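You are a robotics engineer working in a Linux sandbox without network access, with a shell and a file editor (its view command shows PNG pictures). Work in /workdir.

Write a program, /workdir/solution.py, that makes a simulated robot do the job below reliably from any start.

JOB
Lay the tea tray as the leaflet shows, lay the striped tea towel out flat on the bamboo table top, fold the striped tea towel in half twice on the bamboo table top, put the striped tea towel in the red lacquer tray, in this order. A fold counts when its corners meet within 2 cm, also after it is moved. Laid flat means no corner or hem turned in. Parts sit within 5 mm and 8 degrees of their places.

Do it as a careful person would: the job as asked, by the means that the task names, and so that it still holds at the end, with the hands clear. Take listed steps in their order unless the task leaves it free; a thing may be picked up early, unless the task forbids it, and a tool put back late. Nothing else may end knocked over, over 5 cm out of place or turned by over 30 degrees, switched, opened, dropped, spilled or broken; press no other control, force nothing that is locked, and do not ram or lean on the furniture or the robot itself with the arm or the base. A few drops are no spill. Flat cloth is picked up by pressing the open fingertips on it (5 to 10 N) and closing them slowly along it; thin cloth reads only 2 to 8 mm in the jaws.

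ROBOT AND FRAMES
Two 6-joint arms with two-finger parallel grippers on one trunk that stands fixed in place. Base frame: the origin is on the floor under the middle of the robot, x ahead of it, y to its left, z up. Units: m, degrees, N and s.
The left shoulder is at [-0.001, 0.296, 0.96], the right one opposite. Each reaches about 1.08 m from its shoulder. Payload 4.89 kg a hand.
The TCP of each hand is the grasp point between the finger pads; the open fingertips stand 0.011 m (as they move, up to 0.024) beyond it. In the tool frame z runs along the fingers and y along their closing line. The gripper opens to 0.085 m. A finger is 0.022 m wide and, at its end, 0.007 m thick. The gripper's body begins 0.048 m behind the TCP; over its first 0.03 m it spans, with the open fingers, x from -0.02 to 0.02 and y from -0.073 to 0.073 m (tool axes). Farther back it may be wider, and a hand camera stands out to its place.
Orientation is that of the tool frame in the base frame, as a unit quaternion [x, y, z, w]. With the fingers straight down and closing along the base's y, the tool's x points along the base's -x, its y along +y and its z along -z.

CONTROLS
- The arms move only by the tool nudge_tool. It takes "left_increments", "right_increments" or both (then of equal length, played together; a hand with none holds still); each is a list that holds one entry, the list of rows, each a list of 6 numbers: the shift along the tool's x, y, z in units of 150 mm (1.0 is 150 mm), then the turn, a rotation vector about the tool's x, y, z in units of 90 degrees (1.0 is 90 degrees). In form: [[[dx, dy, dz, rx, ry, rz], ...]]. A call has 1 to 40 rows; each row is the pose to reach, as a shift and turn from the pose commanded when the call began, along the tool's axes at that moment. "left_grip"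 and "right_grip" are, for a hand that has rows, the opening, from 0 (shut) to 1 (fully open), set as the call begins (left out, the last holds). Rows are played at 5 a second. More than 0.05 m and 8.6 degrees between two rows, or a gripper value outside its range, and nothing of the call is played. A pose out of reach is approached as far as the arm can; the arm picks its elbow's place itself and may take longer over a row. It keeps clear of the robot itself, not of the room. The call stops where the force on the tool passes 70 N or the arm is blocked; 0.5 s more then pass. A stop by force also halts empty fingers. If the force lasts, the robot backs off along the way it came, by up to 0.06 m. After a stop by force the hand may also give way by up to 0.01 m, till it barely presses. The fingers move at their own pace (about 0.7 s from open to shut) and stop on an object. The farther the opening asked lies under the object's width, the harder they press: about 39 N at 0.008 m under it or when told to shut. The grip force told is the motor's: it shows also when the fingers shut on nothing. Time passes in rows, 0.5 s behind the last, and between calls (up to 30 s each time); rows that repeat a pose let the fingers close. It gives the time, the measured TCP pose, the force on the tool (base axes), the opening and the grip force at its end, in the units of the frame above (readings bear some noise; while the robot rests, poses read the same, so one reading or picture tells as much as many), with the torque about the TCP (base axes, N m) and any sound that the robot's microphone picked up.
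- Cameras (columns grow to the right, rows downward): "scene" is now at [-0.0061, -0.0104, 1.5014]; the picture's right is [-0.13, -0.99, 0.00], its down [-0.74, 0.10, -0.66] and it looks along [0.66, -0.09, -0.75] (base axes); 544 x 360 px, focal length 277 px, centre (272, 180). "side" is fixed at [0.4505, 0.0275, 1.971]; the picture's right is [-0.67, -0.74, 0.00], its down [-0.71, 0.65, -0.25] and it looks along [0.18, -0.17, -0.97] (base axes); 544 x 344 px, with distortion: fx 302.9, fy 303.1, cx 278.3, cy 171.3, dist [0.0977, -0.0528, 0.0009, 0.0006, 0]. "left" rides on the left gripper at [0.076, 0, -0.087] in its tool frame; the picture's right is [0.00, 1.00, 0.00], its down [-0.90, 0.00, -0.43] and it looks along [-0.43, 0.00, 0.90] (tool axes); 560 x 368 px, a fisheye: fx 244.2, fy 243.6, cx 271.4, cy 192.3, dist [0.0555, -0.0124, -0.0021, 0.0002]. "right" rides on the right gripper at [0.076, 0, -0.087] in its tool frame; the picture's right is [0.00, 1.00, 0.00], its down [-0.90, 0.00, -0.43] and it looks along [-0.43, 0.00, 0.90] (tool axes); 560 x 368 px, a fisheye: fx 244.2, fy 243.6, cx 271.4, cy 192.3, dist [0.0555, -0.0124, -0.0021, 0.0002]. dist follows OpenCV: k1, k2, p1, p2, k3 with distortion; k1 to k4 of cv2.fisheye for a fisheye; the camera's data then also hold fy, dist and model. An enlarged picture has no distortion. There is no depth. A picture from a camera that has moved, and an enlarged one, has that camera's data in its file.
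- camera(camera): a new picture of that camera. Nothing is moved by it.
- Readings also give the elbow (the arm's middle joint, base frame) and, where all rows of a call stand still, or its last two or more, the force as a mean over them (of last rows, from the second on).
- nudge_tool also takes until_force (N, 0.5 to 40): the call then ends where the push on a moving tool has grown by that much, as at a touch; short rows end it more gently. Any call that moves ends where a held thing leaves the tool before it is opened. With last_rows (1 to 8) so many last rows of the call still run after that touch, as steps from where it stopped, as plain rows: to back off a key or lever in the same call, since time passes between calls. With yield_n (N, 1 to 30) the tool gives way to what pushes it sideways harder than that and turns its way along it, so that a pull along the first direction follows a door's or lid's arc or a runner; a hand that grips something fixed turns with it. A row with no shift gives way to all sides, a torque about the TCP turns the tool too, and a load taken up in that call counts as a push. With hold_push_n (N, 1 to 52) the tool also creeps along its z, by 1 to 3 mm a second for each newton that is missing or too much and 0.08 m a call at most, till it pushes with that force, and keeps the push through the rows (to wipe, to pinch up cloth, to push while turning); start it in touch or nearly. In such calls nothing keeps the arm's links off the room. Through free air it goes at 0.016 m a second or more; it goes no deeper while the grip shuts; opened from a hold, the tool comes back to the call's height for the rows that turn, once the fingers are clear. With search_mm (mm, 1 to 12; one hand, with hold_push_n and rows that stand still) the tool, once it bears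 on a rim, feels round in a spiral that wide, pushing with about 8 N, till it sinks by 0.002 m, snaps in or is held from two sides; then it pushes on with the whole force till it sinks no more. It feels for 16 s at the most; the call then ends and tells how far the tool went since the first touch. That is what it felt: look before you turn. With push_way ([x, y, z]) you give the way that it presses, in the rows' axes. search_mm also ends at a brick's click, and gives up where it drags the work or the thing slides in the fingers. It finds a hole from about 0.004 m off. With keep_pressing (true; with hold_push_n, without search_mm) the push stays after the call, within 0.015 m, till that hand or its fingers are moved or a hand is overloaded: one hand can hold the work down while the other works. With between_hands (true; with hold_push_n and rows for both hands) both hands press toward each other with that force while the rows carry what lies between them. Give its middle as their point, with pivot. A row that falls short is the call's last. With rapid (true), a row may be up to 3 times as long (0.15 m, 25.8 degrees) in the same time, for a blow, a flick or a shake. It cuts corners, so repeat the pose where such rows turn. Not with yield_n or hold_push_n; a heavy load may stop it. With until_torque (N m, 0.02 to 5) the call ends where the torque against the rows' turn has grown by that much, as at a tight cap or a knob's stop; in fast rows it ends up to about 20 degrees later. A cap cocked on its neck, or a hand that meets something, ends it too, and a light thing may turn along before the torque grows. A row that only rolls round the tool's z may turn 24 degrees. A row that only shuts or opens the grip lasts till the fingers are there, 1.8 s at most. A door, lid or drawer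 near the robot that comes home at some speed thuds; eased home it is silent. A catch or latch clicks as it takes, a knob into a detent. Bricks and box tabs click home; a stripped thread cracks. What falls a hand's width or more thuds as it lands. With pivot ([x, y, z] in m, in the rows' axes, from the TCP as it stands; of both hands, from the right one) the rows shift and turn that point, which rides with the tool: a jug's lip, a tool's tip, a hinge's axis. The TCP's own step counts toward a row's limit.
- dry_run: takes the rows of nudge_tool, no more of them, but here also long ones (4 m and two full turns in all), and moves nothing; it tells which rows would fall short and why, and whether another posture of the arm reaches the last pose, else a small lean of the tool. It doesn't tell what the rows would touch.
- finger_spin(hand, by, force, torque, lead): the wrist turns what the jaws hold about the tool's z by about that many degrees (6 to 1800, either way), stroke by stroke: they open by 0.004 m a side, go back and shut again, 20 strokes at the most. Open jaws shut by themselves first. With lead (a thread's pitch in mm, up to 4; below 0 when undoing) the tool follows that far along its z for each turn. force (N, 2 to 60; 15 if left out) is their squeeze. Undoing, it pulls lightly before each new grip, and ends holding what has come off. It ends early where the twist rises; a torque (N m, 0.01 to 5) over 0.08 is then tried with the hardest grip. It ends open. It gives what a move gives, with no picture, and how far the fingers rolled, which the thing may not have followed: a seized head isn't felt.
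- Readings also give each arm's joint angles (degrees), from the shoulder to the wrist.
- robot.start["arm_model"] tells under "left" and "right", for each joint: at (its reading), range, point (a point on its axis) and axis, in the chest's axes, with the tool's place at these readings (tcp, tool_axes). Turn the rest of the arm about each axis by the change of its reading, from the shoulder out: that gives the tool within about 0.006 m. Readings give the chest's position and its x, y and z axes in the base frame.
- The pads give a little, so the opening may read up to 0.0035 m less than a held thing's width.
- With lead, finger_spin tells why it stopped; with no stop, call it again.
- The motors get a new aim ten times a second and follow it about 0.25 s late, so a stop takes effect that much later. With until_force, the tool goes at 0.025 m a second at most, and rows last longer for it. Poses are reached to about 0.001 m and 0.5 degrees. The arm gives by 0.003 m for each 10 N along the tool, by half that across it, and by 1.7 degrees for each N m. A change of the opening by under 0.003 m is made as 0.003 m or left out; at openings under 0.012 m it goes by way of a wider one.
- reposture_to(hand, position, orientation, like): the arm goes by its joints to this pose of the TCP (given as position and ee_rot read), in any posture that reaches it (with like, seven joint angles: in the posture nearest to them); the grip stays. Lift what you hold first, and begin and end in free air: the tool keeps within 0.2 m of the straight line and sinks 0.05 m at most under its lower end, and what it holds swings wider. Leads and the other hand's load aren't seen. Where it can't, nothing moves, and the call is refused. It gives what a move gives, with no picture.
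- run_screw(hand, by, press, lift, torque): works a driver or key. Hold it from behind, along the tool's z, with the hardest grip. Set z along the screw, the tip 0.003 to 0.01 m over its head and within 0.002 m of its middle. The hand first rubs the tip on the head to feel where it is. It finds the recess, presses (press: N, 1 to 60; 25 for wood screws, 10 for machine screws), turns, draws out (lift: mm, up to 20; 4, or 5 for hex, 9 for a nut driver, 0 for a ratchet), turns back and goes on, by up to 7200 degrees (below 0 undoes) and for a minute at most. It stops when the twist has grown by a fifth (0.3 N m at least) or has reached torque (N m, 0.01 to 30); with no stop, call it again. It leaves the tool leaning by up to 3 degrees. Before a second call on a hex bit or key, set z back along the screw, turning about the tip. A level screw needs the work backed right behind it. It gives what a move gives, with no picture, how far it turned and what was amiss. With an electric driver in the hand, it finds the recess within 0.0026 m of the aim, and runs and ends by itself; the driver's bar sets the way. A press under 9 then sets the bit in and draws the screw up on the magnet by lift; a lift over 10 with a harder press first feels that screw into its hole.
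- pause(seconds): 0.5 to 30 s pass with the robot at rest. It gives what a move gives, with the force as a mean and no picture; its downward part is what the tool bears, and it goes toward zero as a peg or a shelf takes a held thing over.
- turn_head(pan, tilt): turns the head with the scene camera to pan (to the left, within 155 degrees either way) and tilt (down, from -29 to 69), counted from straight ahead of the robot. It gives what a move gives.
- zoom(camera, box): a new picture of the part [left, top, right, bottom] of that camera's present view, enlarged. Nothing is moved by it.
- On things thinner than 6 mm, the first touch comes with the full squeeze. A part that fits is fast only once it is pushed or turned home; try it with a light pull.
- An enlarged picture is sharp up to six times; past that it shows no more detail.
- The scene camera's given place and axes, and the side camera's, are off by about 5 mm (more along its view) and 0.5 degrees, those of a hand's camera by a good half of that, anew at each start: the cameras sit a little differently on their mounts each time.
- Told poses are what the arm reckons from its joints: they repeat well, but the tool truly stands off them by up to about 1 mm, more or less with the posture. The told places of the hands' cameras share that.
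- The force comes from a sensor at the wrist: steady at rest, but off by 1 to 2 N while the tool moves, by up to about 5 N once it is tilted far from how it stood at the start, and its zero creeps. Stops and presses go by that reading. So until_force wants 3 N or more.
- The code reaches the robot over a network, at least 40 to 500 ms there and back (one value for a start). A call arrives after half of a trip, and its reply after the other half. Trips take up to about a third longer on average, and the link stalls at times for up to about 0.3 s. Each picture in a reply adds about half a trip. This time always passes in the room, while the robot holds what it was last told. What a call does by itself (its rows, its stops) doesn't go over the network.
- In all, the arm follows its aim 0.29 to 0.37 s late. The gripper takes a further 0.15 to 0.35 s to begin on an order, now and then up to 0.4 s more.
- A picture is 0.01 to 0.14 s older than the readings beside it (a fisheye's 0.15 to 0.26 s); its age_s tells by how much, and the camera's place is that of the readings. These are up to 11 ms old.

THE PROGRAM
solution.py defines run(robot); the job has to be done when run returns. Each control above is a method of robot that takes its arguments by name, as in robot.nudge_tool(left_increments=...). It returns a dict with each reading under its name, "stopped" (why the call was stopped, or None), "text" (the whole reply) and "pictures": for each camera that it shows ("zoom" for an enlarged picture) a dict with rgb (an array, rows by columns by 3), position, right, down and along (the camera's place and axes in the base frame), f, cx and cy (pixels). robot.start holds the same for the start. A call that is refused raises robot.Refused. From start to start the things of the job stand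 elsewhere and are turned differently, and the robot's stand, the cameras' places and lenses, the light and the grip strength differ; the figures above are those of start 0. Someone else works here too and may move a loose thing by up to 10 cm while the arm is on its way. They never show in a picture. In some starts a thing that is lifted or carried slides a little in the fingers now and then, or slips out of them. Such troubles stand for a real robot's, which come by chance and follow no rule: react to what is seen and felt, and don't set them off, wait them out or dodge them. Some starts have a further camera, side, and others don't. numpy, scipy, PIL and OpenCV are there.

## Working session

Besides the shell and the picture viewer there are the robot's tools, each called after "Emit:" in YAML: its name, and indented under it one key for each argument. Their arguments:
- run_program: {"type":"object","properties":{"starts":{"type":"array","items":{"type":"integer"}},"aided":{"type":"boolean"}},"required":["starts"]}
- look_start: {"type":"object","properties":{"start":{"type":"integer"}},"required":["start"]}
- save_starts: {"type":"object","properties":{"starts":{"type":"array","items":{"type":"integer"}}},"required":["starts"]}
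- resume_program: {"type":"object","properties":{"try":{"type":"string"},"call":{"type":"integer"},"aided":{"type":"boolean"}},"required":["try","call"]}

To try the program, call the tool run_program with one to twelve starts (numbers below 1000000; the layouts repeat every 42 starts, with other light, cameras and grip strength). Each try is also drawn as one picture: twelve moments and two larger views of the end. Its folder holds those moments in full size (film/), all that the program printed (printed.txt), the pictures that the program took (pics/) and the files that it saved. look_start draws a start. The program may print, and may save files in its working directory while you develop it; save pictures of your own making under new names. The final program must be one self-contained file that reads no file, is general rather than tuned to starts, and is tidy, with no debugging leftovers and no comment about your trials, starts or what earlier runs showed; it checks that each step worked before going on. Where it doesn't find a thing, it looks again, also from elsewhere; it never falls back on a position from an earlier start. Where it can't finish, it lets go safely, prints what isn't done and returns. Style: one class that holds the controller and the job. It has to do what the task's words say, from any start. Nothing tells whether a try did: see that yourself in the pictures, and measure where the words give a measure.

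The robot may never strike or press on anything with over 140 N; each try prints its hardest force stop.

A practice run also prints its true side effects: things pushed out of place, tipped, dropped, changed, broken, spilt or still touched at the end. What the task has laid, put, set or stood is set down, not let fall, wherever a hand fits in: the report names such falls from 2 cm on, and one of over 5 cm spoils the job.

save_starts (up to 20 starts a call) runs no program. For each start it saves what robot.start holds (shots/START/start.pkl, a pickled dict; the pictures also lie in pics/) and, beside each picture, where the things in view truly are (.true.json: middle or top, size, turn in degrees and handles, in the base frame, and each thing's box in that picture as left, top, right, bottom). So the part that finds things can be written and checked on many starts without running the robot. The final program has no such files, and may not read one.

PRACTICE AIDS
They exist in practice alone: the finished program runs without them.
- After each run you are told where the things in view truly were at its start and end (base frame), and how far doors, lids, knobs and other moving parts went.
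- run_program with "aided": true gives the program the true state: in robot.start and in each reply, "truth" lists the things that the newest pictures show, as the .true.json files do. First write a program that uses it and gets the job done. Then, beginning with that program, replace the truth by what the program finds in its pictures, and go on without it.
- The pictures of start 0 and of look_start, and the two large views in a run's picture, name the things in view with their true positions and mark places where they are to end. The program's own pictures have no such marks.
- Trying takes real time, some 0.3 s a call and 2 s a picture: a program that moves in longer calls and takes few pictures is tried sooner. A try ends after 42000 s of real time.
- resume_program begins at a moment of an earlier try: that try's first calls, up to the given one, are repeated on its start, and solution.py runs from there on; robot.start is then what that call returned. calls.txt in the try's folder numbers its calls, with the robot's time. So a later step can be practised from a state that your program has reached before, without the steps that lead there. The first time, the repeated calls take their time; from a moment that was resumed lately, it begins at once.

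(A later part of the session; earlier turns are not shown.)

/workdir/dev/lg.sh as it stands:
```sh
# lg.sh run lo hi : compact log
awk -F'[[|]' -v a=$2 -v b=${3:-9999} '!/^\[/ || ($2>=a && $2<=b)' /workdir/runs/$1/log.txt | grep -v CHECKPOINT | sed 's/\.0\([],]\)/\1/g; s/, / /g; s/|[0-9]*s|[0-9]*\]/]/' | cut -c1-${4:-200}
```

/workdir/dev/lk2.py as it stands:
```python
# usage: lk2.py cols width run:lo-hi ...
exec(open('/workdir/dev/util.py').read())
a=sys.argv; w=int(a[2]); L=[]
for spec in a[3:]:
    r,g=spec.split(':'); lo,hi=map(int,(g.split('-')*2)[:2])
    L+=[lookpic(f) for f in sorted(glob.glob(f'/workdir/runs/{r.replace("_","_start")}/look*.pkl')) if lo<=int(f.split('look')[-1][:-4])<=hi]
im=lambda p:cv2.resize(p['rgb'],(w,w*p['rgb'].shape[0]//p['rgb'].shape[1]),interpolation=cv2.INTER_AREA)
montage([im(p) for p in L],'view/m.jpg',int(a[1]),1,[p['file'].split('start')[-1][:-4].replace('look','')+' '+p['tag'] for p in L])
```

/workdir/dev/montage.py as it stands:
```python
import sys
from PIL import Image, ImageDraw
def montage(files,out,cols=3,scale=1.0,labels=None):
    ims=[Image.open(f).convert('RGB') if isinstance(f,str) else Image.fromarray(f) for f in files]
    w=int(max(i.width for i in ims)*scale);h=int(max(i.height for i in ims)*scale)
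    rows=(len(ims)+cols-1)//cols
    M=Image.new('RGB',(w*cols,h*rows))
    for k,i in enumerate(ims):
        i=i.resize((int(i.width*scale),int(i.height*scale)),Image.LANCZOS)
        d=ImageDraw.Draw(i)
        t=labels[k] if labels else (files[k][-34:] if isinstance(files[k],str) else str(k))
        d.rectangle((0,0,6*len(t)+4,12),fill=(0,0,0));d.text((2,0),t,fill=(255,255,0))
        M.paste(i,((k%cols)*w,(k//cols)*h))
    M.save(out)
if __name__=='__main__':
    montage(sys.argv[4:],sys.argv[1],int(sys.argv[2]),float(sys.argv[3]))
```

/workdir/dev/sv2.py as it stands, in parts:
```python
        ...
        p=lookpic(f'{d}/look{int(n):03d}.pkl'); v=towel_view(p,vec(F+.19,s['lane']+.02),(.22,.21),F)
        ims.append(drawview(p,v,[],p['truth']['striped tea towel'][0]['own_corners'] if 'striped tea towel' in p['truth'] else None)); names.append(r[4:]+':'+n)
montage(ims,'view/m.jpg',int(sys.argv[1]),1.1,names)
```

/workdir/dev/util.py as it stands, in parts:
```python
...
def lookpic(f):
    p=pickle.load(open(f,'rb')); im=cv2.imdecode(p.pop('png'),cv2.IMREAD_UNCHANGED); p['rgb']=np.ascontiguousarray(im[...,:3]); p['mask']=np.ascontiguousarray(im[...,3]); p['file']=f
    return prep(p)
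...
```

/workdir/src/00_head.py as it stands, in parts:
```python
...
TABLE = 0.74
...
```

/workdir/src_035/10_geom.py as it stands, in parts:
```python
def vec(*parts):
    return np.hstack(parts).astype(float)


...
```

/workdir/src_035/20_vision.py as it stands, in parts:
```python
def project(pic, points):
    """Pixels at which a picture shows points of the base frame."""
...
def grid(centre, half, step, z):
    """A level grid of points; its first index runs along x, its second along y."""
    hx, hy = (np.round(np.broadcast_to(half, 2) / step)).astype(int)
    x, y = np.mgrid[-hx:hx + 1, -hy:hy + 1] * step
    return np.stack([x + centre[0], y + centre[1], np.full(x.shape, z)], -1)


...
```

```bash
cd /workdir && cat dev/util.py | head -60; cat > dev/t41.py <<'E'
exec(open('/workdir/dev/util.py').read())
ims=[];names=[]
done=set()
for d in sorted(glob.glob('/workdir/runs/03[35]_start*'))+sorted(glob.glob('/workdir/runs/025_start*')):
    st=int(d.split('start')[1])
    if st in done: continue
    ss=sorted(glob.glob(d+'/state*.pkl'))
    if not ss: continue
    s=pickle.load(open(ss[0],'rb')); F=s['front']
    for f in sorted(glob.glob(d+'/look*.pkl')):
        p=lookpic(f)
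        if p.get('tag')=='survey': break
    else: continue
    done.add(st)
    pts=grid(vec(F+.4,s['wall']+.45),(.15,.3),.0015,TABLE)
    uv=project(p,pts).astype(np.float32); im=cv2.remap(p['rgb'],uv,None,cv2.INTER_LINEAR).copy()
    for x,c in ((s['back'],(255,0,0)),(F+.355,(0,0,255))):
        i=int((x-pts[0,0,0])/.0015); im[i,::2]=c
    for y in (s['lane']-.149,s['lane']+.149):
        j=int((y-pts[0,0,1])/.0015); im[::2,j]=(0,255,0)
    ims.append(im[::-1,::-1].copy()); names.append('%d back %.3f'%(st,s['back']-F))
montage(ims,'view/m.jpg',4,1.0,names)
E
python3 dev/t41.py
```

```text
import glob, json, pickle, sys
sys.path.insert(0,'/workdir/dev')
from montage import montage
from PIL import Image
for f in sorted(glob.glob('/workdir/src/[0-3]*.py')): exec(compile(open(f).read(),f,'exec'))
np.set_printoptions(precision=4, suppress=True, linewidth=200)
def truth(i):
    T={}
    for f in glob.glob(f'/workdir/shots/{i}/pics/*.true.json'):
        for t in json.load(open(f))['things']: T[t['name'],tuple(t.get('centre',t.get('top')))]=t
    return list(T.values())
def prep(pic):
    pic['tone']=(pic['rgb'].astype(np.float32)+1)/wood_colour(pic['rgb'],pic['mask']); return pic
def startpic(i,h):
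    st=pickle.load(open(f'/workdir/shots/{i}/start.pkl','rb')); pic=st['pictures'][h]
    pic['mask']=unhidden(pic,np.array(st[h+'_position'])+finger_blocks(st[h+'_gripper_width'])@Rotation.from_quat(st[h+'_ee_rot']).as_matrix().T) if h!='scene' else np.ones(pic['rgb'].shape[:2],np.uint8)
    return prep(pic)
def filepic(f):
    pic={k:(np.array(v) if isinstance(v,list) else v) for k,v in json.load(open(f.replace('.png','.json'))).items()}
    pic['rgb']=np.array(Image.open(f).convert('RGB')); pic['mask']=np.ones(pic['rgb'].shape[:2],np.uint8)
    return prep(pic)
def disp(tone,seen=None):
    im=np.clip(tone*np.array([190,150,95]),0,255).astype(np.uint8)
    if seen is not None: im[~seen]=im[~seen]//2+np.array([60,0,60],np.uint8)
    return im
def flip(im): return np.ascontiguousarray(im[::-1,::-1])
def lookpic(f):
    p=pickle.load(open(f,'rb')); im=cv2.imdecode(p.pop('png'),cv2.IMREAD_UNCHANGED); p['rgb']=np.ascontiguousarray(im[...,:3]); p['mask']=np.ascontiguousarray(im[...,3]); p['file']=f
    return prep(p)
def looks(pat,tag=None):
    out=[]
    for f in sorted(glob.glob(f'/workdir/runs/{pat}/**/look*.pkl',recursive=True)):
        p=lookpic(f)
        if tag is None or p['tag']==tag: out.append(p)
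    return out
def drawview(pic,view,marks=(),truthc=None):
    tone,seen=sample(pic,view['points']); im=np.ascontiguousarray(disp(tone,seen)); o=view['points'][0,0,:2]
    px=lambda p:tuple(np.round((np.asarray(p)[:2]-o)/VIEW_STEP).astype(int)[::-1].tolist())
    im[view['towel']&~grown(view['towel'],-1)]=(255,255,0)
    tips=find_tips(view)
    for t,d,f in tips: cv2.line(im,px(t),px(t+.026*d),(255,0,0) if f<1 else (0,0,255),1)
    for c in truthc if truthc is not None else []: cv2.circle(im,px(c),3,(255,0,255),1)
    for m in marks: cv2.circle(im,px(m),2,(0,255,0),-1)
    im=flip(im)
    for t,d,f in tips:
        u=px(t); cv2.putText(im,'%.1f'%f,(im.shape[1]-u[0]+3,im.shape[0]-u[1]),0,.35,(0,0,0),1)
    return im
```

View /workdir/view/m.jpg

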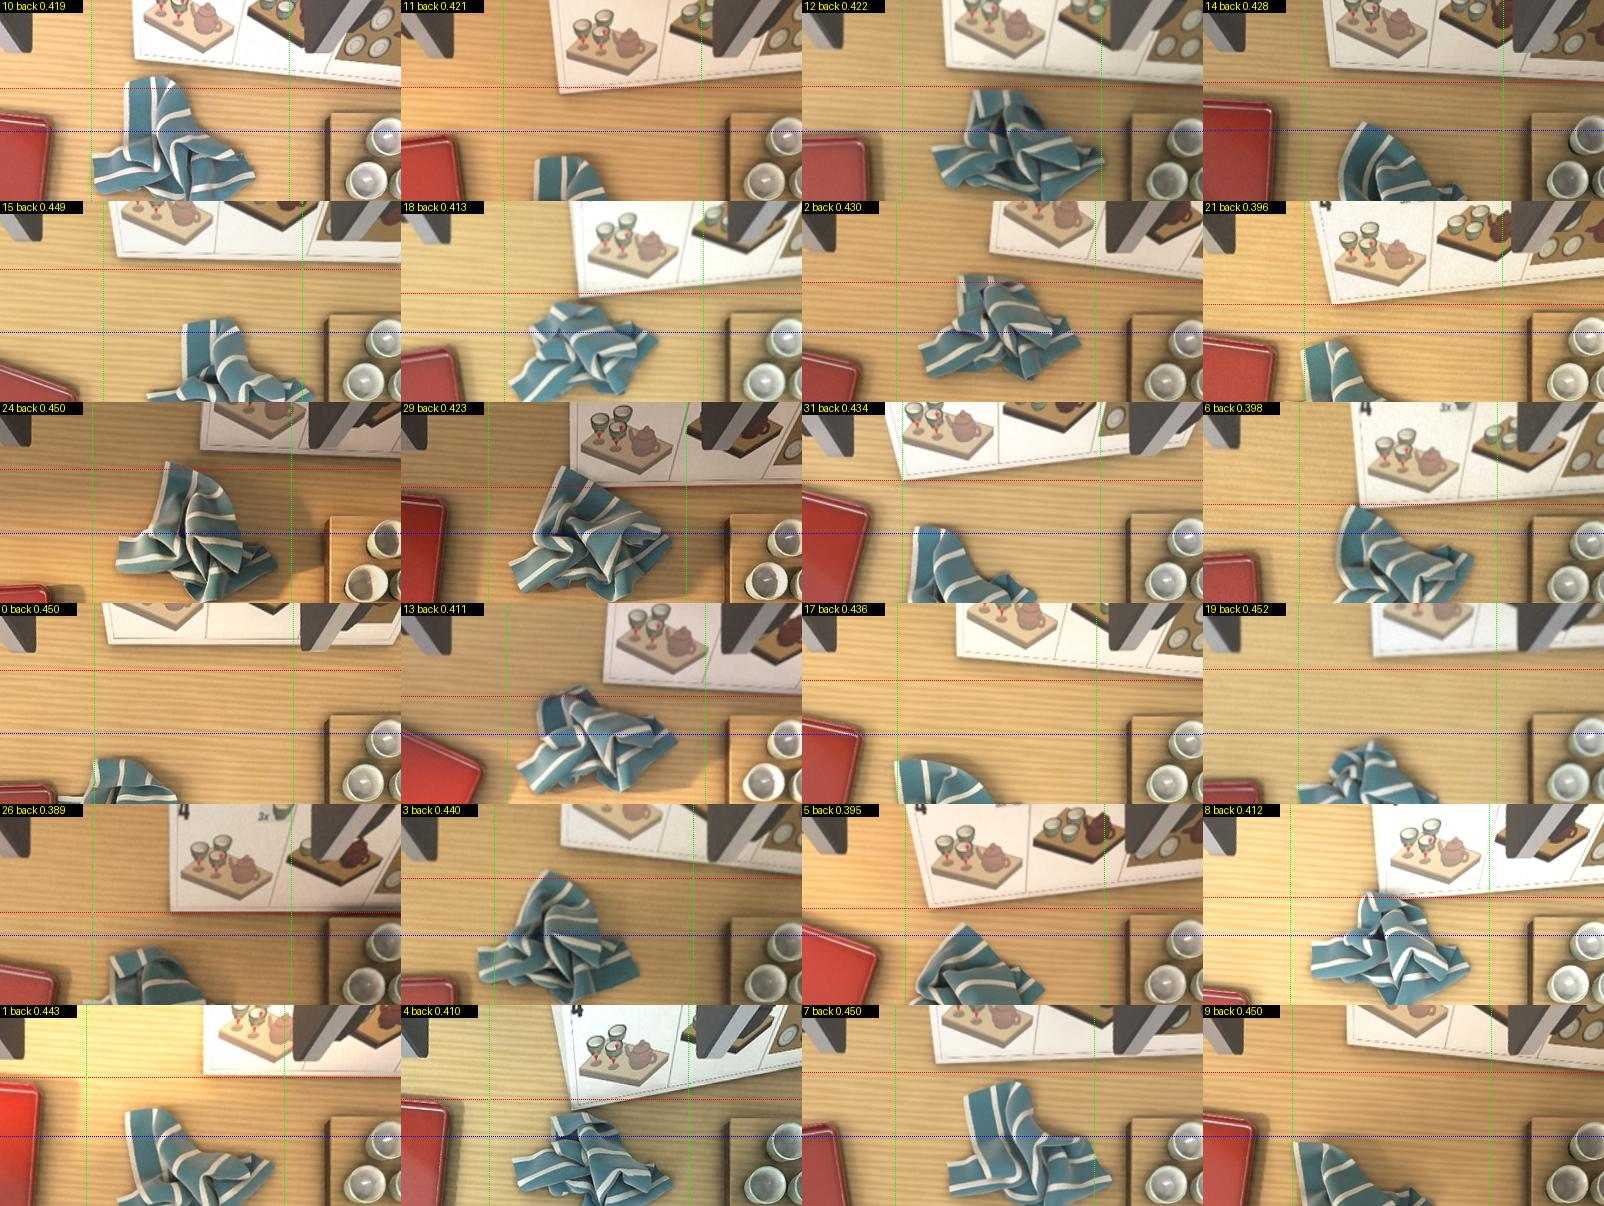

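```bash
cd /workdir && ls runs/035_start29 | grep -v look | head -30; sh dev/lg.sh 035_start29 85 260 150 | grep -v "cloth\|tips" | head -90
```

```text
calls.txt
film
film.png
log.txt
pics
printed.txt
solution.py
state113.pkl
state128.pkl
state148.pkl
state170.pkl
state185.pkl
state207.pkl
state222.pkl
state237.pkl
state259.pkl
state274.pkl
state289.pkl
state311.pkl
state325.pkl
state340.pkl
state362.pkl
state376.pkl
state391.pkl
state413.pkl
state428.pkl
state448.pkl
[91] locate [4 'pic' 0] -> [[0.4211 -0.4253 0.74] None 'arr(401 561)']
[96] take_part ['cup' [0.4211 -0.4253 0.74] [0.4213 -0.4256 0.7757 -60 -2.5 4.3301]] -> True
[99] lower_part [[0.6504 -0.4101 0.7937 -60 -2.5 4.3301]] -> 0.7938
[99] set_part_down ['cup' [0.6504 -0.4101 0.7937 -60 -2.5 4.3301]] -> True
[108] inspect_tray [[0.6791 -0.4895 90.3285]] -> None
[108] lay_tea_tray [] -> None
[111] find_red_tray [] -> [[0.6686 0.1531] -6.3402]
[113] TOWEL check0 [[310 592 1] [289 465 1] [346 359 1] [441 510 21]] 0.26 0.816 [0.0853 0.0853]
[113] SHEET False ([109 211 213 170] 0.0193 [0 3 13 8]) area 0.276
[117] pinch {'left': [0.6794 -0.0864 0.7665 -106.7144 -2.876 -9.5775] 'right': [0.7188 -0.2676 0.7665 92.6337 -0.4595 9.9894]}  [0.004 0.0025]
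[117] take_ends ['view'] -> True
[119] TOWEL carry [[283 650 328] [231 584 144] [272 434 326] [339 477 189]] 0.16 1.09 [0.004 0.0025]
[121] TOWEL carry [[282 743 331] [259 558 166] [277 336 334] [284 549 150]] 0.13 1.087 [0.004 0.0025]
[121] hang_taut [[0.6512 -0.1121 1.0578] 0.4335 {'left': -90 'right': 90}] -> 0.3426
[123] TOWEL carry [[84 680 29] [180 492 1] [78 277 34] [240 486 1]] 0.35 0.788 [0.004 0.0025]
[125] lay_doubled [] -> None
[128] TOWEL check0 [[64 694 2] [180 492 2] [48 275 14] [241 486 1]] 0.39 0.781 [0.05 0.0848]
[128] SHEET False ([271 45 236 426] 0.0123 [4 18 4 13]) area 0.386
[137] pinch {'right': [0.5916 -0.1506 0.7649 40.9776 0 0] 'left': [0.4434 0.0168 0.7665 -84.9351 0.8828 -9.961]} retry [0.0025 0.0027]
[137] take_short_edge ['view'] -> {'right': -0 'left': -125.9128}
[139] TOWEL carry [[112 580 390] [116 562 172] [37 346 87] [112 374 341]] 0.15 1.13 [0.0027 0.0025]
[141] TOWEL carry [[111 587 391] [118 576 175] [54 348 85] [112 369 341]] 0.15 1.131 [0.0027 0.0025]
[141] hang_taut [[0.483 -0.1721 1.11] 0.268 {'right': -0 'left': -125.9128}] -> 0.2017
[143] TOWEL carry [[355 587 39] [147 623 20] [16 379 1] [355 341 1]] 0.72 0.779 [0.0027 0.0025]
[145] draw_over_edge [{'right': -0 'left': -125.9128}] -> None
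[148] TOWEL check0 [[365 592 21] [147 623 20] [16 380 1] [351 333 1]] 0.75 0.769 [0.0505 0.0848]
[148] SHEET False ([371 246 257 284] 0.0198 [19 24 2 8]) area 0.769
[152] pinch {'left': [0.5279 -0.0394 0.7649 -119.2386 -0 -0] 'right': [0.4253 -0.2609 0.7649 74.9475 0 0]}  [0.0025 0.0027]
[152] take_edge [{'left': [[0.5105 -0.0091] [-0.4884 -0.8726] [0.8726 -0.4884]] 'right': [[0.3917 -0.2705] [0.2597 0.9657] [0.9657 -0.2597]]}] -> {'le
[154] TOWEL carry [[274 638 69] [237 604 379] [245 348 345] [236 364 47]] 0.11 1.119 [0.0025 0.0027]
[156] TOWEL carry [[280 639 70] [237 616 381] [249 336 345] [248 366 49]] 0.07 1.121 [0.0025 0.0027]
[156] hang_taut [[0.633 -0.1721 1.1] 0.268 {'left': -90 'right': 90.0}] -> 0.2486
[158] TOWEL carry [[412 637 68] [364 616 375] [378 338 342] [370 366 46]] 0.08 1.115 [0.0025 0.0027]
[160] TOWEL carry [[293 633 19] [-22 617 38] [-5 338 3] [302 351 1]] 0.89 0.778 [0.0025 0.0027]
[167] lay_flat [{'left': -90 'right': 90.0}] -> None
[170] TOWEL check0 [[377 632 14] [47 611 21] [25 340 1] [364 357 1]] 0.94 0.761 [0 0.0853]
[170] SHEET False ([334 292 358 299] 0.0192 [5 7 4 19]) area 0.966
[174] pinch {'left': [0.7302 -0.0258 0.7649 -91.1441 -0 -0] 'right': [0.7243 -0.2768 0.7649 100.2575 -0 0]}  [0.0027 0.0075]
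[174] take_edge [{'left': [[0.7606 -0.0084] [-0.02 -0.9998] [-0.9998 0.02]] 'right': [[0.7571 -0.2892] [-0.1781 0.984] [-0.984 -0.1781]]}] -> {'left':
[176] TOWEL carry [[114 607 359] [99 583 73] [129 346 79] [101 336 353]] 0.11 1.12 [0.0027 0.0032]
[178] TOWEL carry [[111 619 359] [84 582 79] [114 318 80] [103 326 356]] 0.09 1.123 [0.0027 0.0032]
[178] hang_taut [[0.483 -0.1721 1.11] 0.268 {'left': -90 'right': 90.0}] -> 0.2558
[180] TOWEL carry [[345 617 1] [57 572 20] [55 299 1] [352 327 2]] 0.88 0.768 [0.0027 0.0032]
[182] draw_over_edge [{'left': -90 'right': 90.0}] -> None
[185] TOWEL check0 [[332 616 1] [57 572 20] [55 299 1] [377 332 1]] 0.9 0.764 [0.0495 0.0853]
[185] SHEET False ([337 289 327 298] 0.0082 [6 2 1 20]) area 0.928
[189] pinch {'left': [0.4459 -0.08 0.7649 -68.0529 0 -0] 'right': [0.4626 -0.3286 0.7649 98.7081 -0 0]}  [0.0027 0.0027]
[189] take_edge [{'left': [[0.4114 -0.0745] [0.3738 -0.9275] [0.9275 0.3738]] 'right': [[0.4356 -0.3509] [-0.1514 0.9885] [0.9885 0.1514]]}] -> {'left
[191] TOWEL carry [[233 622 45] [238 594 372] [250 343 345] [222 333 52]] 0.12 1.113 [0.0027 0.0027]
[193] TOWEL carry [[264 622 47] [238 607 375] [249 334 346] [238 334 50]] 0.06 1.115 [0.0027 0.0027]
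[193] hang_taut [[0.633 -0.1721 1.1] 0.268 {'left': -90 'right': 90.0}] -> 0.2467
[195] TOWEL carry [[393 625 47] [367 606 371] [379 336 343] [377 337 47]] 0.06 1.111 [0.0027 0.0027]
[197] TOWEL carry [[303 627 10] [-18 600 32] [-8 339 5] [303 334 1]] 0.9 0.772 [0.0027 0.0027]
[204] lay_flat [{'left': -90 'right': 90.0}] -> None
[207] TOWEL check0 [[383 624 8] [44 620 22] [23 343 1] [376 338 1]] 0.97 0.762 [0 0.0853]
[207] SHEET False ([350 296 351 297] 0.0183 [5 4 3 13]) area 0.988
[211] pinch {'left': [0.7429 -0.0374 0.7649 -143.2814 -0 -0] 'right': [0.4267 -0.2808 0.7665 42.1706 7.4115 6.7134]}  [0.0027 0.0035]
[211] take_ends ['view'] -> True
[213] TOWEL carry [[270 730 335] [262 486 112] [272 304 318] [280 572 103]] 0.18 1.075 [0.0027 0.0035]
[215] TOWEL carry [[268 758 339] [251 494 148] [272 280 321] [270 563 136]] 0.12 1.079 [0.0027 0.0035]
[215] hang_taut [[0.6512 -0.1121 1.0578] 0.4335 {'left': -90 'right': 90}] -> 0.4278
[217] TOWEL carry [[71 698 34] [217 438 1] [74 223 18] [234 506 1]] 0.47 0.774 [0.0027 0.0035]
[219] lay_doubled [] -> None
[222] TOWEL check0 [[46 706 12] [215 443 1] [55 252 9] [238 513 1]] 0.53 0.758 [0.05 0.0848]
[222] SHEET False ([252 115 265 465] 0.0092 [5 0 1 8]) area 0.528
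[226] pinch {'right': [0.6031 -0.1233 0.7649 45.3414 0 0] 'left': [0.4462 0.0416 0.7665 -64.3412 4.3301 -9.0139]}  [0.0025 0.0032]
[226] take_short_edge ['view'] -> {'right': 0 'left': -109.6825}
[228] TOWEL carry [[104 585 390] [79 563 87] [127 313 87] [117 368 359]] 0.16 1.13 [0.0027 0.0025]
[230] TOWEL carry [[104 593 391] [83 565 88] [104 295 86] [115 362 361]] 0.14 1.131 [0.0027 0.0025]
[230] hang_taut [[0.483 -0.1721 1.11] 0.268 {'right': 0 'left': -109.6825}] -> 0.219
[232] TOWEL carry [[349 591 39] [58 592 16] [16 322 1] [360 363 9]] 0.88 0.779 [0.0027 0.0025]
[234] draw_over_edge [{'right': 0 'left': -109.6825}] -> None
[237] TOWEL check0 [[363 591 26] [58 592 16] [16 322 1] [356 342 1]] 0.93 0.766 [0.05 0.0853]
[237] SHEET False ([369 276 335 298] 0.0103 [3 16 5 20]) area 0.953
[241] pinch {'left': [0.4422 -0.0723 0.7649 -93.8148 -0 -0] 'right': [0.4248 -0.3081 0.7649 90.3787 -0 0]}  [0.0025 0.0025]
[241] take_edge [{'left': [[0.4135 -0.0523] [-0.0665 -0.9978] [0.9978 -0.0665]] 'right': [[0.3949 -0.3263] [-0.0066 1] [1 0.0066]]}] -> {'left': -90 '
[243] TOWEL carry [[238 629 53] [250 592 372] [250 346 355] [235 366 63]] 0.1 1.113 [0.0025 0.0025]
[245] TOWEL carry [[258 631 54] [250 604 374] [248 337 354] [241 366 62]] 0.08 1.115 [0.0025 0.0025]
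[245] hang_taut [[0.633 -0.1721 1.1] 0.268 {'left': -90 'right': 90.0}] -> 0.2342
[247] TOWEL carry [[411 628 56] [374 604 372] [378 339 352] [374 367 60]] 0.09 1.112 [0.0025 0.0025]
[249] TOWEL carry [[295 635 17] [-16 602 34] [-10 338 15] [288 365 1]] 0.88 0.775 [0.0025 0.0025]
[256] lay_flat [{'left': -90 'right': 90.0}] -> None
[259] TOWEL check0 [[370 634 16] [43 614 19] [21 341 3] [357 366 1]] 0.97 0.759 [0 0.0853]
[259] SHEET False ([348 291 355 296] 0.0138 [2 7 1 18]) area 0.976
Traceback (most recent call last):
  File "solution.py" line 1795 in run
    s.work(); s.log('END')
    ~~~~~~^^
  File "solution.py" line 1654 in work
    step()
```

```bash
cd /workdir && cat > dev/t42.py <<'E'
exec(open('/workdir/dev/util.py').read())
ims=[];names=[]
d='/workdir/runs/'+sys.argv[1].replace('_','_start')
s=pickle.load(open(sorted(glob.glob(d+'/state*.pkl'))[0],'rb')); F=s['front']
lo,hi=(int(a) for a in sys.argv[2:4])
for f in sorted(glob.glob(d+'/look*.pkl')):
    n=int(f[-7:-4])
    if not lo<=n<=hi: continue
    p=lookpic(f)
    if p.get('tag')!='survey': continue
    pts=grid(vec(F+.23,s['lane']+.03),(.27,.28),.002,TABLE)
    uv=project(p,pts).astype(np.float32); im=cv2.remap(p['rgb'],uv,None,cv2.INTER_LINEAR).copy()
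    i=int((s['back']-pts[0,0,0])/.002); im[i,::3]=(255,0,0)
    if 'striped tea towel' in p['truth']:
        for c in p['truth']['striped tea towel'][0]['own_corners']:
            cv2.circle(im,tuple(np.round((np.array(c[:2])-pts[0,0,:2])/.002).astype(int)[::-1].tolist()),3,(255,0,255),1)
    ims.append(im[::-1,::-1].copy()); names.append('%d'%n)
montage(ims,'view/m.jpg',int(sys.argv[4]) if len(sys.argv)>4 else 5,1.0,names)
E
python3 dev/t42.py 035_29 0 999 5
```

```text
(no output)
```

View /workdir/view/m.jpg

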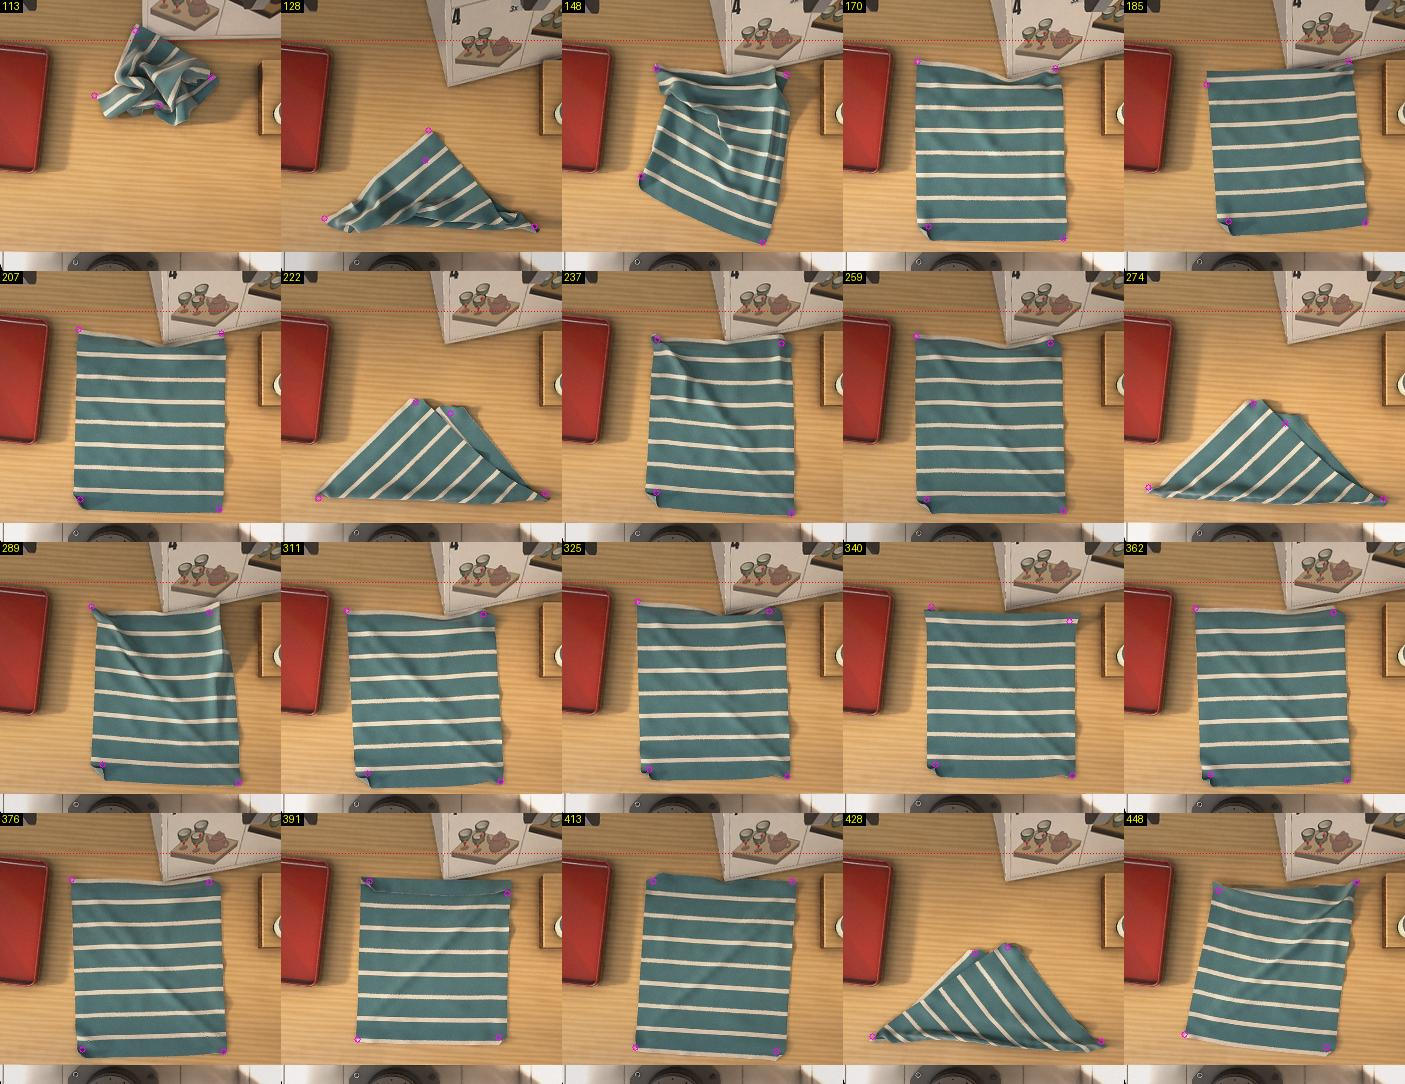

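```bash
cd /workdir; ls runs/035_start29/pics | sed -n 1,400p | awk -F_ '$1>=112 && $1<=128'; sed -n 112,128p runs/035_start29/calls.txt | cut -c1-200; cat runs/035_start29/printed.txt | tail -8 | cut -c1-600; cat dev/debug.py | head -60
```

```text
113_right.json
113_right.png
115_zoom.json
115_zoom.png
118_zoom.json
118_zoom.png
128_zoom.json
128_zoom.png
112 264.4 s nudge_tool
113 264.7 s zoom
114 270.9 s nudge_tool
115 272.6 s nudge_tool
116 275.2 s nudge_tool
117 279.1 s nudge_tool
118 282.4 s nudge_tool
119 282.7 s zoom
120 289.3 s nudge_tool
121 289.6 s zoom
122 294.3 s nudge_tool
123 294.6 s zoom
124 297.2 s nudge_tool
125 298.9 s nudge_tool
126 303.1 s nudge_tool
127 307.1 s nudge_tool
128 307.4 s zoom


import time, pickle, traceback
np.set_printoptions(precision=4, suppress=True, linewidth=200)
class Dev(TeaJob):
    def __init__(s, robot):
        s.t0 = time.time(); s.n = 0; s.truth = {}; s.tag = ''
        s.note(robot.start)
        super().__init__(robot)
    def note(s, r):
        names = {t['name'] for t in r.get('truth', [])}
        for n in names: s.truth[n] = [t for t in r['truth'] if t['name'] == n]
    def call(s, name, **kw):
        r = super().call(name, **kw); s.n += 1; s.note(r)
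        if r.get('stopped') and 'as much as was asked' not in r['stopped']: s.log('STOP', r['stopped'])
        for k in r:
            if 'sound' in k or 'heard' in k or 'short' in k: s.log(k, r[k])
        return r
    def log(s, *a): print(f"[{s.n}|{s.now['time_s']:.0f}s|{time.time()-s.t0:.0f}]", *a)
    def look(s, hand, *a, **k): return s.keep(super().look(hand, *a, **k), hand)
    def look_ahead(self, at, radius):
        """An enlarged picture of a spot from the head's camera."""
        wide = self.first["pictures"]["scene"]
        size = np.array(wide["rgb"].shape[1::-1])
        half = wide["f"] * radius / norm(at - wide["position"])
        middle = np.clip(project(wide, at), half, size - half)
        pic = self.call("zoom", camera="scene", box=[int(v) for v in vec(middle - half, middle + half)])["pictures"]["zoom"]
        ahead = [b for h in HANDS for b in self.arm_blocks(h) if ((b - pic["position"]) @ pic["along"]).min() > 0.02]
        pic["mask"] = unhidden(pic, ahead)
        pic["tone"] = (pic["rgb"].astype(np.float32) + 1) / wood_colour(pic["rgb"], pic["mask"])
        return self.keep(pic,'scene')

    def gap(s):
        B=[np.vstack([arm_balls(s.arm[h],s.joints(h)),np.c_[s.frame(h)[0]+hand_hull(s.opening(h))@s.frame(h)[1].T,np.zeros(len(hand_hull(0)))]]) for h in HANDS]
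        return (norm(B[0][:,None,:3]-B[1][None,:,:3])-B[0][:,3:]-B[1][:,3]).min()
    def play(s, rows, grip=None, **o):
        r=super().play(rows,grip,**o)
        for h,p in rows.items():
            e=norm(s.at(h)[:3]-p[-1][:3])
            if e>.008 and not o: s.log('SHORT',h,brief(p[-1]),brief(s.at(h)),[(k,v) for k,v in s.now.items() if 'reach' in k],s.joints(h).round())
        if s.gap()<.015: s.log('GAP',s.gap())
        return r
    def cloth(s,tag):
        t=s.truth.get('striped tea towel')
        if t: s.log('TOWEL',tag,np.round((np.array(t[0]['own_corners'])-(s.front,s.wall,TABLE))*1000).astype(int).tolist(),t[0]['lies_open'],t[0]['top_z'],[s.opening(h) for h in HANDS])
    def snap(s,tag,z=.82):
        old,s.tag=s.tag,'snap'; s.look_ahead(vec(s.front+.17,s.wall+.5,z),.36); s.tag=old; s.cloth(tag)
    def keep(s, pic, hand):
        d = {k: v for k, v in pic.items() if k not in ('tone','rgb','mask')}
        d.update(png=cv2.imencode('.png',np.dstack([pic['rgb'],pic['mask']]))[1], truth=dict(s.truth), hand=hand, tag=s.tag, now={k:v for k,v in s.now.items() if k not in('pictures','truth')})
        pickle.dump(d, open(f'look{s.n:03d}.pkl', 'wb'))
        return pic

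def brief(v):
    if isinstance(v, dict): return 'pic' if 'rgb' in v else {k: brief(x) for k, x in v.items()}
    if isinstance(v, np.ndarray): return v.round(4).tolist() if v.size <= 12 else f'arr{v.shape}'
    if isinstance(v, (list, tuple)): return [brief(x) for x in v[:8]]
    if isinstance(v, (float, np.floating)): return round(float(v), 4)
    if isinstance(v, np.bool_): return bool(v)
    return v
```

```bash
cd /workdir && ls runs/035_start29/look1[12]*.pkl; python3 dev/lk2.py 3 520 035_29:113-128
```

```text
runs/035_start29/look111.pkl
runs/035_start29/look113.pkl
runs/035_start29/look119.pkl
runs/035_start29/look121.pkl
runs/035_start29/look123.pkl
runs/035_start29/look128.pkl
```

View /workdir/view/m.jpg

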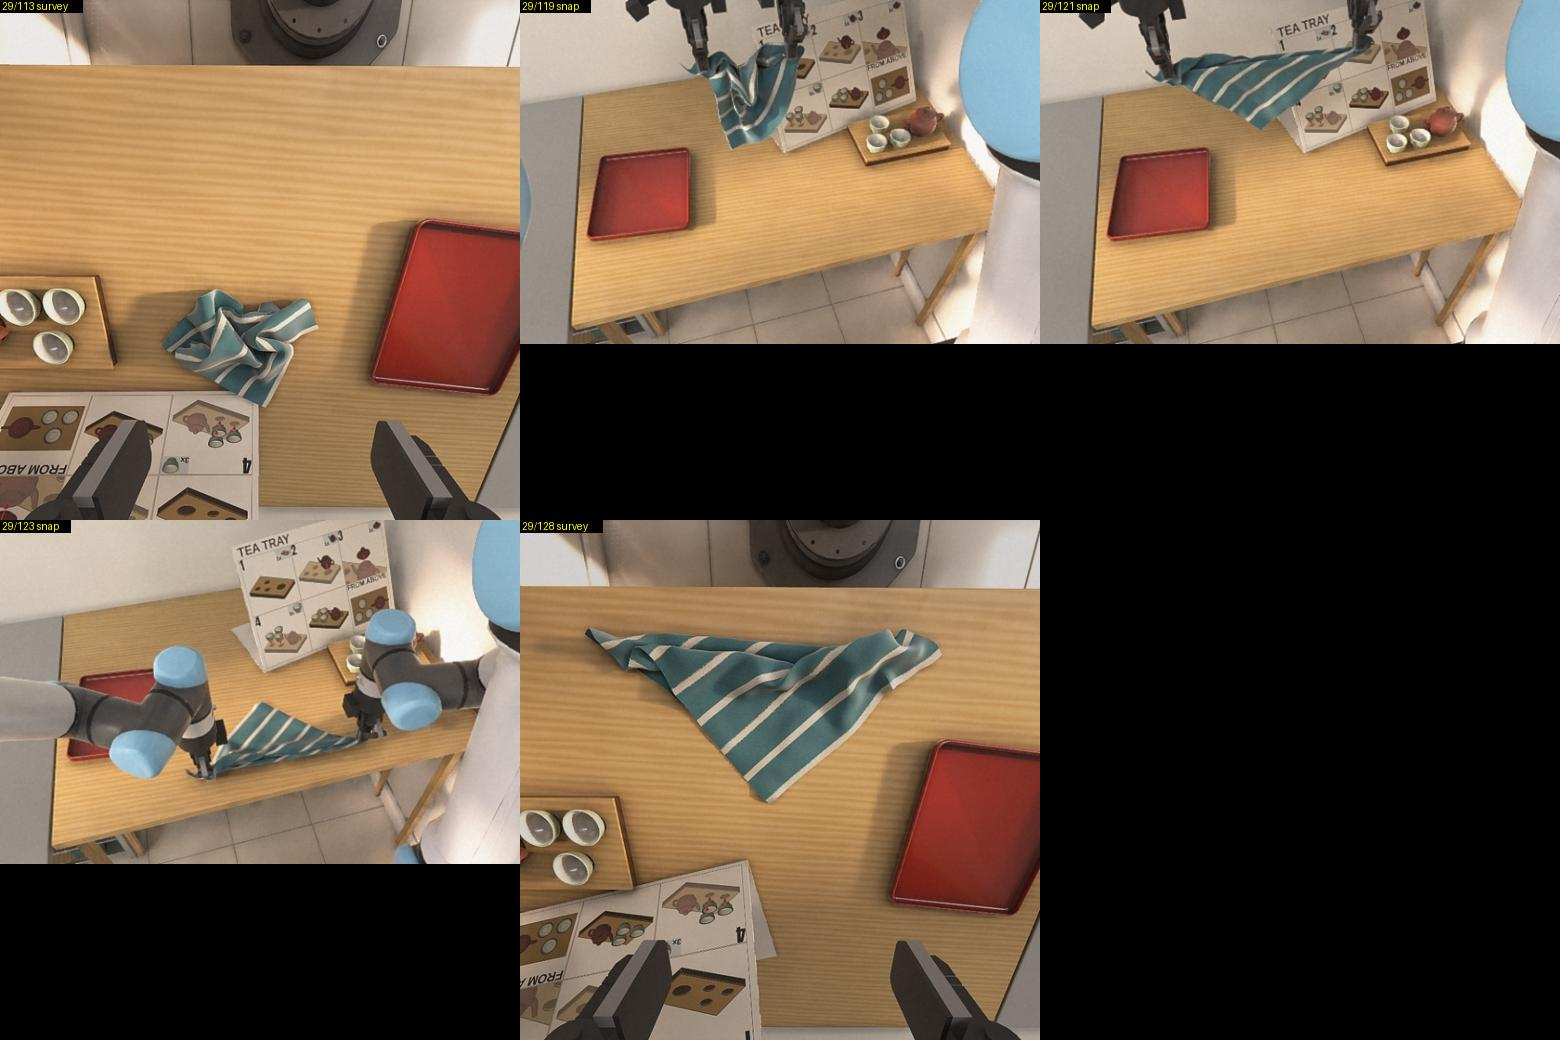

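```bash
cd /workdir && cat > dev/t43.py <<'E'
# leaflet at first vs last survey, blended
exec(open('/workdir/dev/util.py').read())
ims=[];names=[]
for pat in sys.argv[1:]:
  for d in sorted(glob.glob(f'/workdir/runs/{pat}_start*')):
    ss=sorted(glob.glob(d+'/state*.pkl'))
    if not ss: continue
    s=pickle.load(open(ss[0],'rb')); F=s['front']; two=[]
    fs=sorted(glob.glob(d+'/look*.pkl'))
    for order in (fs,fs[::-1]):
        for f in order:
            p=pickle.load(open(f,'rb'))
            if p.get('tag')=='survey': break
        p=lookpic(f)
        pts=grid(vec(F+.43,s['wall']+.42),(.1,.24),.002,TABLE)
        uv=project(p,pts).astype(np.float32); two.append(cv2.remap(p['rgb'],uv,None,cv2.INTER_LINEAR)[...,2])
    im=np.dstack([two[0],two[1],two[1]])
    ims.append(im[::-1,::-1].copy()); names.append(d.split('/')[-1].replace('start',''))
montage(ims,'view/m.jpg',6,1.0,names)
E
python3 dev/t43.py 025 033 035
```

```text
(no output)
```

View /workdir/view/m.jpg

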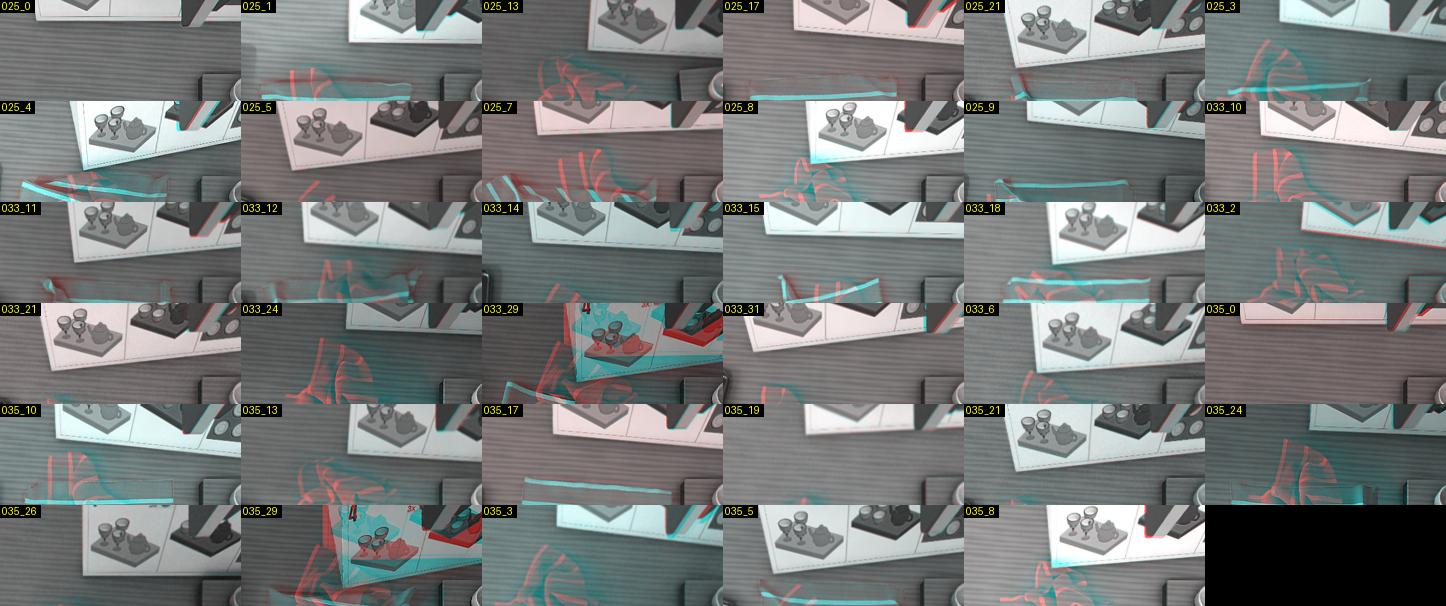

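```bash
cd /workdir && grep -h "SHEET\|check" runs/035_start21/log.txt | head -16 | cut -c1-170; echo;  grep -h "SHEET\|check" runs/035_start26/log.txt | head -14 | cut -c1-170
```

```text
[97|210s|335] TOWEL check0 [[250, 626, 1], [183, 528, 1], [213, 411, 1], [325, 603, 1]] 0.23 0.808 [0.0853, 0.0849]
[97|210s|335] SHEET False ([112.0, 239.0, 146.0, 156.0], 0.0194, [2.0, 3.0, 17.0, 4.0]) area 0.229
[112|250s|508] TOWEL check0 [[323, 580, 1], [264, 380, 1], [68, 302, 19], [36, 579, 14]] 0.63 0.78 [0.0496, 0.0853]
[112|250s|508] SHEET False ([226.0, 263.0, 292.0, 259.0], 0.0247, [5.0, 12.0, 5.0, 6.0]) area 0.632
[127|290s|682] TOWEL check0 [[355, 301, 2], [5, 331, 1], [30, 622, 4], [357, 554, 22]] 0.97 0.762 [0.0508, 0.0853]
[127|290s|682] SHEET False ([358.0, 284.0, 349.0, 297.0], 0.0024, [7.0, 3.0, 12.0, 6.0]) area 0.975
[149|343s|912] TOWEL check0 [[379, 301, 2], [23, 304, 1], [25, 596, 1], [367, 567, 24]] 0.98 0.764 [0.0, 0.0853]
[149|343s|912] SHEET True ([357.0, 291.0, 356.0, 297.0], 0.0019, [3.0, 2.0, 12.0, 6.0]) area 0.995
[158|367s|974] TOWEL check0 [[411, 334, 2], [56, 332, 1], [57, 624, 1], [404, 613, 20]] 0.98 0.761 [0.0, 0.0853]
[158|367s|974] SHEET True ([363.0, 293.0, 354.0, 298.0], 0.0045, [6.0, 2.0, 7.0, 4.0]) area 1.010
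[173|409s|1161] TOWEL check1 [[42, 300, 1], [12, 325, 1], [43, 618, 2], [35, 598, 1]] 0.52 0.755 [0.0223, 0.0849]
[173|409s|1161] SHEET False ([184.0, 290.0, 177.0, 322.0], 0.0056, [25.0, 1.0, 1.0, 7.0]) area 1.041
[177|415s|1170] TOWEL check0 [[42, 300, 1], [12, 325, 1], [43, 618, 2], [35, 598, 1]] 0.52 0.755 [0.0223, 0.0849]
[177|415s|1170] SHEET False ([184.0, 290.0, 176.0, 322.0], 0.0059, [25.0, 1.0, 1.0, 7.0]) area 0.521
[191|451s|1369] TOWEL check0 [[279, 508, 3], [203, 457, 13], [8, 385, 22], [245, 494, 29]] 0.26 0.785 [0.0505, 0.0853]
[191|451s|1369] SHEET False ([50.0, 261.0, 137.0, 310.0], 0.0417, [2.0, 7.0, 10.0, 20.0]) area 0.259

[93|197s|319] TOWEL check0 [[259, 628, 1], [197, 527, 2], [231, 403, 1], [288, 571, 11]] 0.22 0.802 [0.0853, 0.0853]
[93|197s|319] SHEET False ([61.0, 202.0, 175.0, 202.0], 0.0194, [15.0, 3.0, 29.0, 11.0]) area 0.218
[108|240s|546] TOWEL check0 [[35, 671, 6], [245, 402, 6], [68, 212, 7], [210, 451, 7]] 0.46 0.763 [0.05, 0.0853]
[108|240s|546] SHEET False ([265.0, 203.0, 151.0, 467.0], 0.0057, [5.0, 2.0, 0.0, 18.0]) area 0.455
[123|281s|734] TOWEL check0 [[5, 614, 1], [327, 585, 2], [362, 331, 11], [57, 325, 5]] 0.84 0.768 [0.05, 0.0853]
[123|281s|734] SHEET False ([312.0, 237.0, 366.0, 296.0], 0.0433, [7.0, 1.0, 39.0, 12.0]) area 0.839
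[145|334s|954] TOWEL check0 [[14, 598, 1], [363, 602, 18], [383, 318, 1], [28, 304, 4]] 0.99 0.758 [0.0, 0.085]
[145|334s|954] SHEET True ([366.0, 293.0, 355.0, 295.0], 0.0092, [1.0, 1.0, 1.0, 4.0]) area 1.009
[160|372s|1109] TOWEL check1 [[63, 631, 1], [44, 616, 1], [39, 320, 6], [38, 337, 7]] 0.54 0.761 [0.0223, 0.0853]
[160|372s|1109] SHEET False ([179.0, 298.0, 178.0, 317.0], 0.0033, [3.0, 1.0, 5.0, 20.0]) area 1.042
[164|376s|1118] TOWEL check0 [[63, 631, 1], [44, 616, 1], [39, 320, 6], [38, 337, 7]] 0.54 0.761 [0.0223, 0.0853]
[164|376s|1118] SHEET False ([179.0, 299.0, 178.0, 316.0], 0.0033, [3.0, 1.0, 6.0, 19.0]) area 0.521
[178|412s|1281] TOWEL check0 [[-5, 383, 0], [221, 463, 1], [354, 542, 1], [175, 408, 1]] 0.25 0.787 [0.0504, 0.0853]
[178|412s|1281] SHEET False ([125.0, 286.0, 62.0, 363.0], 0.0247, [3.0, 2.0, 5.0, 14.0]) area 0.253
```

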